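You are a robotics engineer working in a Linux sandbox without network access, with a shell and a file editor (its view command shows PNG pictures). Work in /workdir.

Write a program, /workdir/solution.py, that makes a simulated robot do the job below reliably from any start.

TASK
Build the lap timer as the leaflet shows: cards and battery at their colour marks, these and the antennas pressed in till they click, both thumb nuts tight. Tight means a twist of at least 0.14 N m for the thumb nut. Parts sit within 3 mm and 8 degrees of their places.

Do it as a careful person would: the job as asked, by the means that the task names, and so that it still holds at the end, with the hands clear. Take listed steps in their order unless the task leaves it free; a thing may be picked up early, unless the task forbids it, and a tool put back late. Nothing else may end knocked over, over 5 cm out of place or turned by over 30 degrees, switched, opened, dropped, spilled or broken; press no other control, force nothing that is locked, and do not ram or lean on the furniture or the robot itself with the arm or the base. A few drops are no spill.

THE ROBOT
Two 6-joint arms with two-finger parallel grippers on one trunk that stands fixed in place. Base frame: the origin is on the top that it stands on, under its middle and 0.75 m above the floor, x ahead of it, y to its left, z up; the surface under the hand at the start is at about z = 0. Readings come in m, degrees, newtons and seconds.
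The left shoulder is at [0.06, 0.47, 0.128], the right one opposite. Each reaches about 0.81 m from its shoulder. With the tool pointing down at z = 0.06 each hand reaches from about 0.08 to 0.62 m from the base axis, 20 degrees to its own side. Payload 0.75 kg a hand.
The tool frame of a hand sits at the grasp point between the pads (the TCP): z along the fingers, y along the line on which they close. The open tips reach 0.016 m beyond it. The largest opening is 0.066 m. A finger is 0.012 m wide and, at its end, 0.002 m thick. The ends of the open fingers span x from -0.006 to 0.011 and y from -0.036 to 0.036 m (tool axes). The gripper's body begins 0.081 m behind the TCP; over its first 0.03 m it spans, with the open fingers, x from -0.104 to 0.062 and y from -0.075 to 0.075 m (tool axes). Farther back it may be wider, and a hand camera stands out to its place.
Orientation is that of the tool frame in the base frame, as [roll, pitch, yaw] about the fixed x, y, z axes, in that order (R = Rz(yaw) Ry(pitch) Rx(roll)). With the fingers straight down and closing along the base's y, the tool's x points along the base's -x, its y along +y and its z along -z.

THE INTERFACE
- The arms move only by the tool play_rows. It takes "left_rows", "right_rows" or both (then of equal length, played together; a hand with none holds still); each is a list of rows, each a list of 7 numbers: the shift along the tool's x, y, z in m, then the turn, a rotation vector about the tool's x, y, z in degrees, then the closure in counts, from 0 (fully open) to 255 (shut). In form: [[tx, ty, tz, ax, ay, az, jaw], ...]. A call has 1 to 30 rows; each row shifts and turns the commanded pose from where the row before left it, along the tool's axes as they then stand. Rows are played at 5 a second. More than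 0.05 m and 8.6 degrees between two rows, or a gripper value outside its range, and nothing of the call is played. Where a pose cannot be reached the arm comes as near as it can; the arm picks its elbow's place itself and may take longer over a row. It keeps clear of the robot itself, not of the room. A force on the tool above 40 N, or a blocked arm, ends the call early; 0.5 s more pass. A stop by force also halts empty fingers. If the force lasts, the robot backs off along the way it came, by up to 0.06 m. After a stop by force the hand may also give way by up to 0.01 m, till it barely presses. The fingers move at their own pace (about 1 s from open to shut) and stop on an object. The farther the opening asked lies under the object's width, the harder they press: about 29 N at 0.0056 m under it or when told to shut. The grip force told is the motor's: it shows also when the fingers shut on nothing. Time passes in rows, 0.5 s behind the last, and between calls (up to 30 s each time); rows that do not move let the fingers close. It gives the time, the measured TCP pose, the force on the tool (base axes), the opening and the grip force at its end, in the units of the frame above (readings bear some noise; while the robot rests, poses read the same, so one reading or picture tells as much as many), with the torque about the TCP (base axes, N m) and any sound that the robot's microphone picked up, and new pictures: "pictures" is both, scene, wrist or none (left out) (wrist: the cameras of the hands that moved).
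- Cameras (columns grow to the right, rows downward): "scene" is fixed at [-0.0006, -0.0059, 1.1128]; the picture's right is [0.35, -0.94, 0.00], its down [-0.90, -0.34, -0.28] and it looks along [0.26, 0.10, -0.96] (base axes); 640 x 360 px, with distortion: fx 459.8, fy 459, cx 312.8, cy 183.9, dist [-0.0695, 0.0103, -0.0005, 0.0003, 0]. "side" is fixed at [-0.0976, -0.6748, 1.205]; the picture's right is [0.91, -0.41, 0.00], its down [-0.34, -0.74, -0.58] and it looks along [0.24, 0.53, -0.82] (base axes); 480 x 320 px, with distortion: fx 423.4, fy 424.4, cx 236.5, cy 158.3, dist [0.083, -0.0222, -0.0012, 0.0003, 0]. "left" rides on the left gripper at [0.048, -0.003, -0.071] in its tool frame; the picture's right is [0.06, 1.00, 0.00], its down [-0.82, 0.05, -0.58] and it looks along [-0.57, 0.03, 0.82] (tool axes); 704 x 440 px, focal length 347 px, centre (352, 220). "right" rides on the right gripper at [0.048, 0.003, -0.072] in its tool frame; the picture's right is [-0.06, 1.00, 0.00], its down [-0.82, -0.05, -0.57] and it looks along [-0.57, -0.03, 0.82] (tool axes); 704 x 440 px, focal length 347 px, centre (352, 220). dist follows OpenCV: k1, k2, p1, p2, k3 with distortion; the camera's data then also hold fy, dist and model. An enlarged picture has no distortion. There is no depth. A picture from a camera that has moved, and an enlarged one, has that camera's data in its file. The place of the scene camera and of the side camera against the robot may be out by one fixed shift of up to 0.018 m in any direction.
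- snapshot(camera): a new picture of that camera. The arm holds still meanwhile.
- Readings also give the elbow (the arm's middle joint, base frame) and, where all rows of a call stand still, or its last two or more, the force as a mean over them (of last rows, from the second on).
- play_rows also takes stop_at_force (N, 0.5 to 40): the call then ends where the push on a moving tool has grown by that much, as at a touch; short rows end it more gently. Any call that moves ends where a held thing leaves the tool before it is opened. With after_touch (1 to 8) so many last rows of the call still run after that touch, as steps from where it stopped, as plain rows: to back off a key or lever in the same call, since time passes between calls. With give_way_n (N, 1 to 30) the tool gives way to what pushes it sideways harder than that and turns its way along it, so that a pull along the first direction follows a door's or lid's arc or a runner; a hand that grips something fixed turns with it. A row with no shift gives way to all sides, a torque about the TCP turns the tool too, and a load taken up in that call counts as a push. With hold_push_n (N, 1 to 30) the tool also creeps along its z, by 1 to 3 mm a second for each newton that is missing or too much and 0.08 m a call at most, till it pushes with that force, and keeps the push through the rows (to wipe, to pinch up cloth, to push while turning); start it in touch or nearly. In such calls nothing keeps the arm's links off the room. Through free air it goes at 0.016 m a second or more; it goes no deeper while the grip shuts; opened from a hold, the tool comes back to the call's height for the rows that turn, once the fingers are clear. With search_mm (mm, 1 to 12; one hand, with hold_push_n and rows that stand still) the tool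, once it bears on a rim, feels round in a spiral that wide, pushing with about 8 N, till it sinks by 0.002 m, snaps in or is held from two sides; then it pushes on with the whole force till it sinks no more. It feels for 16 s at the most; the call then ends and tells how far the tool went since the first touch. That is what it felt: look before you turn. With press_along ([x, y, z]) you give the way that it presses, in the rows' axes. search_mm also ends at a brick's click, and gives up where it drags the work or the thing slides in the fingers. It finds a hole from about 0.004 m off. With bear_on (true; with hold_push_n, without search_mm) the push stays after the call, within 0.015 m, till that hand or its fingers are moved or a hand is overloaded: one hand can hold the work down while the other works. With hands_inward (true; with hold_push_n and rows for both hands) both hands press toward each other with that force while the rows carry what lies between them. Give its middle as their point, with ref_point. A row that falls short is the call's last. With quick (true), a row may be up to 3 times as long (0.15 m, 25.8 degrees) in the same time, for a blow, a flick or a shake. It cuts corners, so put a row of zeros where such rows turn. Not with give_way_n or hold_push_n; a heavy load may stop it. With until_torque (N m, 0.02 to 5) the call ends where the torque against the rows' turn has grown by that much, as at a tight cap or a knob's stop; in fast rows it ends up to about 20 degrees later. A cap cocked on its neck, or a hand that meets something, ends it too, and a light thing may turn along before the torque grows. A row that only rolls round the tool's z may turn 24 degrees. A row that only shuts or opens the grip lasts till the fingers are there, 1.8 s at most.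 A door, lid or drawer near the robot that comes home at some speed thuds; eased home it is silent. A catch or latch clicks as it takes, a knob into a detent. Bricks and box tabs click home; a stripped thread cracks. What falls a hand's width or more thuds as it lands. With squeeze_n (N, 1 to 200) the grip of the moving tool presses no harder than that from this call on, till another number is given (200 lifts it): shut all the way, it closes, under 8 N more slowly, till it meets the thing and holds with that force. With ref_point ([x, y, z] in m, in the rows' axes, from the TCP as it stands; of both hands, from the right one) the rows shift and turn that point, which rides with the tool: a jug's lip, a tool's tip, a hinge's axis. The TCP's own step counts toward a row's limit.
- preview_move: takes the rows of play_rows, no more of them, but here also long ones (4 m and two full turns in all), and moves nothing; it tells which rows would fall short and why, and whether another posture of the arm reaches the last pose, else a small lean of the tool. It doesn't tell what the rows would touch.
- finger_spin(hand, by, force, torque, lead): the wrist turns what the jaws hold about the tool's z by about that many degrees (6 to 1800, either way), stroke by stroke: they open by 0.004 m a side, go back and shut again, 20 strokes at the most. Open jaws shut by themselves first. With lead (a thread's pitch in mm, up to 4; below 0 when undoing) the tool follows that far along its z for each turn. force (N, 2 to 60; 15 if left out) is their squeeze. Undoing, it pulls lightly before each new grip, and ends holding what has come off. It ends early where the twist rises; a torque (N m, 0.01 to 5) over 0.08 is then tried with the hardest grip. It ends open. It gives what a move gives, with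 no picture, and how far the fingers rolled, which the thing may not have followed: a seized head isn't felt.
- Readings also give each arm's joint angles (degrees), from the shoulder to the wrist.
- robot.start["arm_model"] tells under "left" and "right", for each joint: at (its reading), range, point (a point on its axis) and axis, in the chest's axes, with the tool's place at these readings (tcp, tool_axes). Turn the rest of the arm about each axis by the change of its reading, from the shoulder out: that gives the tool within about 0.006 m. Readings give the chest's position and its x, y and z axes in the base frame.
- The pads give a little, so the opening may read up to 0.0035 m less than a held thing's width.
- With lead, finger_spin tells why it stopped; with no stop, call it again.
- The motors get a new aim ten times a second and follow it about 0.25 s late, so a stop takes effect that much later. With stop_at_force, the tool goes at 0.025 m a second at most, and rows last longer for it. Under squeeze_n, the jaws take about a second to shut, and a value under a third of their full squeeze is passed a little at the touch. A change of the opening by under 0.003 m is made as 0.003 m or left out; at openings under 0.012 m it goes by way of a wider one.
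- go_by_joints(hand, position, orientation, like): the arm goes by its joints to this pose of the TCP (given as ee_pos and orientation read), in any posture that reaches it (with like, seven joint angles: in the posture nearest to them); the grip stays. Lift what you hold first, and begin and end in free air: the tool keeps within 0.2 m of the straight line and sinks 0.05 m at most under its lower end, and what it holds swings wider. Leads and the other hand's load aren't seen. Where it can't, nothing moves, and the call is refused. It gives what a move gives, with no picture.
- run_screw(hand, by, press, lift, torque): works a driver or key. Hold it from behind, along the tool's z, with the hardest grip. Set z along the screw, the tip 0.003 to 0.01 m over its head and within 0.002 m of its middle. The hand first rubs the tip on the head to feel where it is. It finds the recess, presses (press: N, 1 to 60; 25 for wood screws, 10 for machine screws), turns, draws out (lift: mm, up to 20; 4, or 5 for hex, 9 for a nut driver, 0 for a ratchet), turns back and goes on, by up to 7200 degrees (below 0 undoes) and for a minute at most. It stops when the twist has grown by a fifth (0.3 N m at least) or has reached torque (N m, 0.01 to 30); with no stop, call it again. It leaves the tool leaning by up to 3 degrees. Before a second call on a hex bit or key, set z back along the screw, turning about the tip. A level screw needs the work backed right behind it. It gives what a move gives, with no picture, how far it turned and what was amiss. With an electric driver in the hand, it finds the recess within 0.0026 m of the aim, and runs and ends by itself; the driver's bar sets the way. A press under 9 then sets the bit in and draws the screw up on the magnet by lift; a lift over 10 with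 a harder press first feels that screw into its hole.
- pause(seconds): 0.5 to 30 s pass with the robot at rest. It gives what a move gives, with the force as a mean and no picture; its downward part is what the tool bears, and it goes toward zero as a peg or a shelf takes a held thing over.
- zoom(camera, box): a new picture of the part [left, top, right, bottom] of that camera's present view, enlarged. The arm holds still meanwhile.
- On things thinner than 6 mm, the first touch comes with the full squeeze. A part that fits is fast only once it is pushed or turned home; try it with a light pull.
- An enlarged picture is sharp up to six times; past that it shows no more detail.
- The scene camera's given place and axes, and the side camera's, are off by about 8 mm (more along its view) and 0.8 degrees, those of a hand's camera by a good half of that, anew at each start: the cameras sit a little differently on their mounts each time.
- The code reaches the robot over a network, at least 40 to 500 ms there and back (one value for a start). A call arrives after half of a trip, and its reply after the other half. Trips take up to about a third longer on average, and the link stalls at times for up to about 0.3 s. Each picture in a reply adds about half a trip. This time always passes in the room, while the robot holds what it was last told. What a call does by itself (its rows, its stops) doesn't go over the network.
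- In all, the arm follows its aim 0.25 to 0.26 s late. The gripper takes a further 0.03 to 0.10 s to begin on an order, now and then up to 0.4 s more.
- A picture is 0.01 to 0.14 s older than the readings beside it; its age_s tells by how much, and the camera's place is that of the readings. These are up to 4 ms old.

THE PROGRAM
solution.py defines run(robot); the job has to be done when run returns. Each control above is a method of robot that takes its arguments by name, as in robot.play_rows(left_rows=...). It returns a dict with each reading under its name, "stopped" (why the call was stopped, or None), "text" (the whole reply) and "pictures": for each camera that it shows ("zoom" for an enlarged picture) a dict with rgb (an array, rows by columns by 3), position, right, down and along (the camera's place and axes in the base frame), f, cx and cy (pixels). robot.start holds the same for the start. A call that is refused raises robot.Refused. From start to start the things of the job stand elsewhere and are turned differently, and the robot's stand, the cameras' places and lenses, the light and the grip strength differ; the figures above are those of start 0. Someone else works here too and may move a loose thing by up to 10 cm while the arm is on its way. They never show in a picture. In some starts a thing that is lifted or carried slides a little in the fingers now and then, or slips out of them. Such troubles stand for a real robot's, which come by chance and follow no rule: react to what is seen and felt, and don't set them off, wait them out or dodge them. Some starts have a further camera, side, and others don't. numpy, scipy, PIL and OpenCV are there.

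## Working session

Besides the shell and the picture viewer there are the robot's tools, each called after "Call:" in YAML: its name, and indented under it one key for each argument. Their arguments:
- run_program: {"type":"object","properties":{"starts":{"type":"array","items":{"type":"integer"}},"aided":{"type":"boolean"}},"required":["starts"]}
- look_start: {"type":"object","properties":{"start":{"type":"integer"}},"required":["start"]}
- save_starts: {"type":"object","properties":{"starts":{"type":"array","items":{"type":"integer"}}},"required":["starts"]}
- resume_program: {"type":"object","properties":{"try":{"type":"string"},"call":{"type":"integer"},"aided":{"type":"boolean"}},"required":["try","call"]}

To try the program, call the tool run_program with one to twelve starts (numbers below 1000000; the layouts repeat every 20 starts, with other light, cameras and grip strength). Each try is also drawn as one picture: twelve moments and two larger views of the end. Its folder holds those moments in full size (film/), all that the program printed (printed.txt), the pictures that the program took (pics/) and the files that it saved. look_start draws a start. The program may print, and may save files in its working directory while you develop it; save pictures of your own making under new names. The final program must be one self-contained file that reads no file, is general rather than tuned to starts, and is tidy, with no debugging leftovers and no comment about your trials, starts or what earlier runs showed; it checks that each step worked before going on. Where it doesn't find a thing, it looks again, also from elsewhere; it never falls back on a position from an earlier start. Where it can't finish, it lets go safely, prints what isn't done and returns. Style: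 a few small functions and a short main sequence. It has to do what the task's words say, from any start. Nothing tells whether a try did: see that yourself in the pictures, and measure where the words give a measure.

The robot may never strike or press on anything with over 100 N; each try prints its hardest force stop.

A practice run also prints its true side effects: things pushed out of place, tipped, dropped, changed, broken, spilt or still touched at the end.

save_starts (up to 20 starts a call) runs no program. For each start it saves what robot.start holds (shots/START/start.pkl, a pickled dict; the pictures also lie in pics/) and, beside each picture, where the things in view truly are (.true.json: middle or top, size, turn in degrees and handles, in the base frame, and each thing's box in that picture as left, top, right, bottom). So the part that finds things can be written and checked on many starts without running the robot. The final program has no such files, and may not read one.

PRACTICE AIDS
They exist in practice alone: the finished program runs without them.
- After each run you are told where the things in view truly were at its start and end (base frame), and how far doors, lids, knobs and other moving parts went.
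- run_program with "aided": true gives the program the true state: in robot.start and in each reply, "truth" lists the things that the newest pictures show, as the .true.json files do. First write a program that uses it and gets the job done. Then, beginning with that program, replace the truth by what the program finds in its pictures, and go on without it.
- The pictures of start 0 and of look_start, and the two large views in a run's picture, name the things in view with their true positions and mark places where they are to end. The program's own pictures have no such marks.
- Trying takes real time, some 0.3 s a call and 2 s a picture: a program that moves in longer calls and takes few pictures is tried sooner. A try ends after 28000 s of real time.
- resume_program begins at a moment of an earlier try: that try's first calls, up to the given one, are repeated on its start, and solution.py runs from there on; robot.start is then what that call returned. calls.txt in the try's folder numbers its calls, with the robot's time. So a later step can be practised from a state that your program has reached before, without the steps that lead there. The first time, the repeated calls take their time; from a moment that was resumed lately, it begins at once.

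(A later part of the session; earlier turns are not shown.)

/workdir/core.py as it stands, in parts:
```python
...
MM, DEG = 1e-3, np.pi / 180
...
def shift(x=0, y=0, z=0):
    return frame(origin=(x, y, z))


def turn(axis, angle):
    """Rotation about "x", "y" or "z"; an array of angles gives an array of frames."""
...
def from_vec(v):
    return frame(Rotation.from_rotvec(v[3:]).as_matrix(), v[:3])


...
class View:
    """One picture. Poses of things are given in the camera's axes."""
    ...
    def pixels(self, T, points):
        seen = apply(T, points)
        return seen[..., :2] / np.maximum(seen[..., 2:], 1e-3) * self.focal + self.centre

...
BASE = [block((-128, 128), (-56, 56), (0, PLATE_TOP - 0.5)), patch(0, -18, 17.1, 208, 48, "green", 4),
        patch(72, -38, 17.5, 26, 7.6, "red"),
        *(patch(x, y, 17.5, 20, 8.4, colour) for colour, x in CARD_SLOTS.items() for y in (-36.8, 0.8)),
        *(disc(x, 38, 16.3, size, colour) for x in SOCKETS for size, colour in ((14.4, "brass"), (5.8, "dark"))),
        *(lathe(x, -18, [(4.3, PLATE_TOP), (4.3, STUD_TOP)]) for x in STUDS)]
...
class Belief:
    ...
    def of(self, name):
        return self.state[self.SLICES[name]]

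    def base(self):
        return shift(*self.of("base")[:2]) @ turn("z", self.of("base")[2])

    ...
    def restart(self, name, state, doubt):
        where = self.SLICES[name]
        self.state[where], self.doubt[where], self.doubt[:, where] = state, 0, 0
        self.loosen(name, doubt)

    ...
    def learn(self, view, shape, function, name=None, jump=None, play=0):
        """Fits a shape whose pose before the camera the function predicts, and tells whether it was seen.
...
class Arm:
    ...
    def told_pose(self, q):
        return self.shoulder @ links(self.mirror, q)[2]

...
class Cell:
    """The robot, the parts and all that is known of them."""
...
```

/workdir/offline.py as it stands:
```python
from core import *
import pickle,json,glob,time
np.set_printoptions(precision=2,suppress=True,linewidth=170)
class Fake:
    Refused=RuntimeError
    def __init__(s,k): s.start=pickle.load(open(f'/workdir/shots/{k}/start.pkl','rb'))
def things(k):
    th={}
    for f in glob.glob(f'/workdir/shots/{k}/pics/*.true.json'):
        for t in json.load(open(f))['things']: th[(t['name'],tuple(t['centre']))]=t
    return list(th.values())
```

View /workdir/v/a.png

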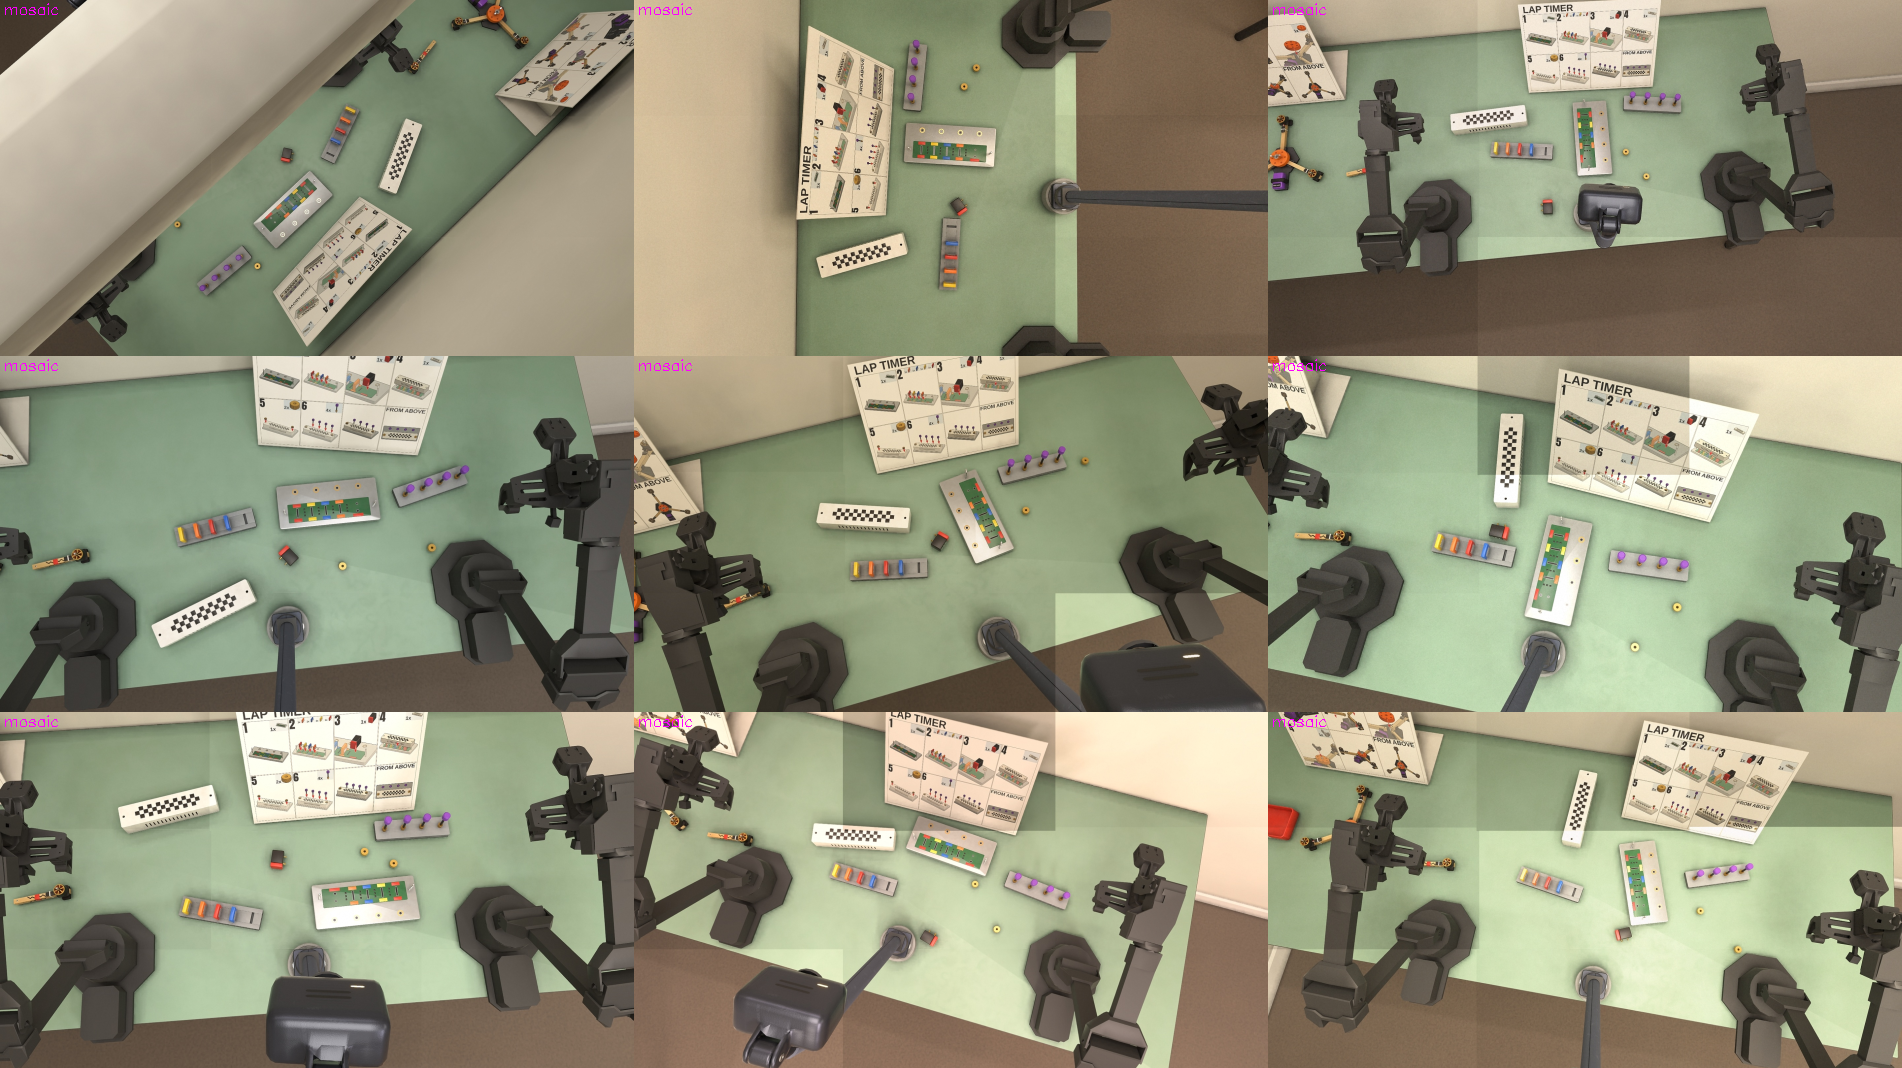

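View /workdir/runs/016_start110/mosaic.jpg

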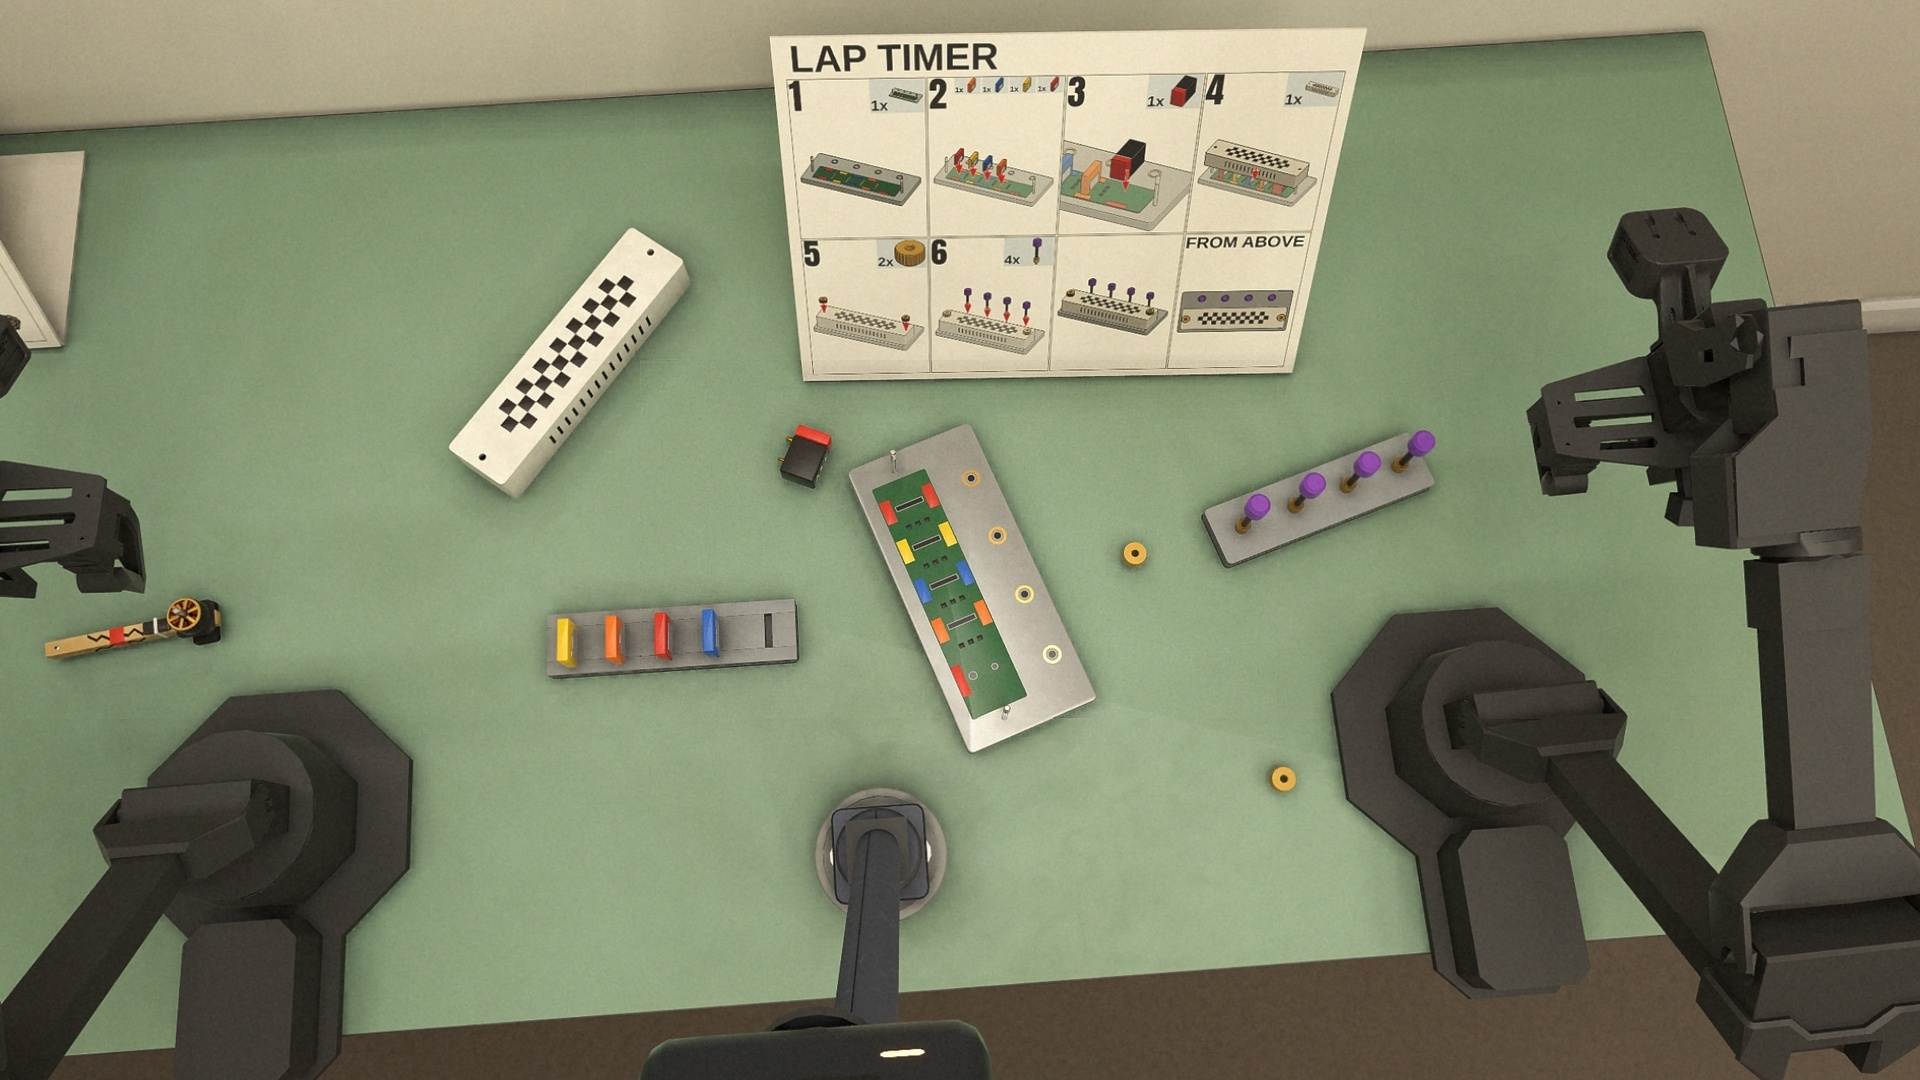

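```bash
cd /workdir && cat >> offline.py <<'E'
def mosaic(k):
    w,tr=pickle.load(open(glob.glob(f'/workdir/runs/01[56]_start{100+k}/mosaic.pk')[0],'rb'))
    return w,list({(t['name'],tuple(np.round(t['centre'],2))):t for t in tr}.values())
E
cat > t1.py <<'E'
from offline import *
ims=[]
for k in (10,13,4,0):
    w,tr=mosaic(k); v=View(w); L=[t for t in tr if t['name']=='leaflet'][0]; B=[t for t in tr if t['name']=='timer base'][0]
    TB=shift(*B['centre'][:2])@turn('z',B['yaw']*DEG)
    cell=Cell(Fake(k)); b=cell.belief; b.restart('base',[*B['centre'][:2],B['yaw']*DEG],np.diag([.5*MM,.5*MM,.3*DEG])**2)
    cam=lambda:v.told_pose@from_vec(b.of('scene'))
    print(b.learn(v,BASE,lambda:inv(cam())@b.base()),b.of('scene')*1000)
    F=shift(*L['centre'][:2])@turn('z',L['yaw']*DEG)@shift(y=-.0965)@turn('x',70*DEG)
    g=np.stack(np.meshgrid(np.arange(-240,240,.5),np.arange(310,-30,-.5),[0]),-1)[:,:,0]*MM
    im=cv2.remap(w['rgb'],v.pixels(inv(cam())@F,g).astype(np.float32),None,cv2.INTER_LINEAR)[:,:,::-1].copy()
    for x in range(-200,201,50): cv2.line(im,((x+240)*2,0),((x+240)*2,680),(255,0,255),1)
    for y in range(0,301,50): cv2.line(im,(0,(310-y)*2),(960,(310-y)*2),(255,0,255),1)
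    ims.append(im)
cv2.imwrite('v/a.png',cv2.resize(np.vstack([np.hstack(ims[:2]),np.hstack(ims[2:])]),None,fx=.8,fy=.8,interpolation=cv2.INTER_AREA))
E
python3 t1.py
```

```text
True [-0.48 -6.21 -1.74  8.16 -1.04 -2.2 ]
True [-2.62 -5.35 -2.12  7.2  -3.59 -1.37]
True [-4.01  2.49  4.93 -3.8  -3.87 -7.42]
True [ 1.19 -5.14  0.5   7.15  2.57 -2.86]
```

View /workdir/v/a.png

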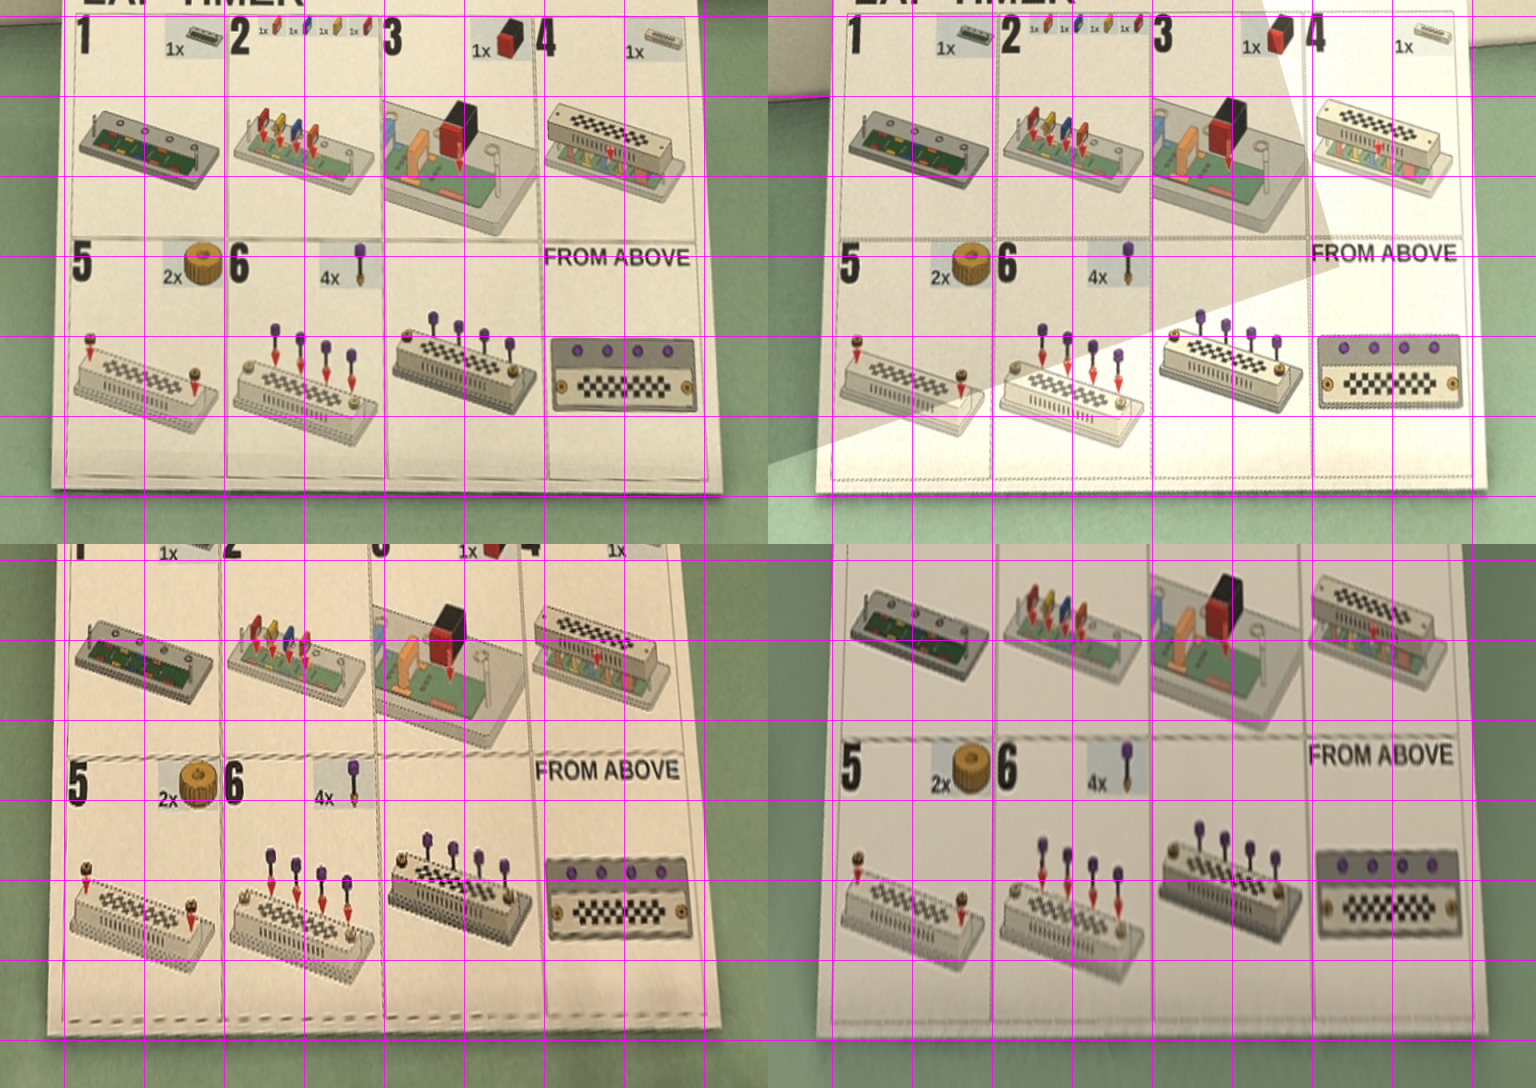

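```bash
cd /workdir && sed -i 's/70\*DEG/62*DEG/' t1.py && python3 t1.py
```

```text
True [-0.48 -6.21 -1.74  8.16 -1.04 -2.2 ]
True [-2.62 -5.35 -2.12  7.2  -3.59 -1.37]
True [-4.01  2.49  4.93 -3.8  -3.87 -7.42]
True [ 1.19 -5.14  0.5   7.15  2.57 -2.86]
```

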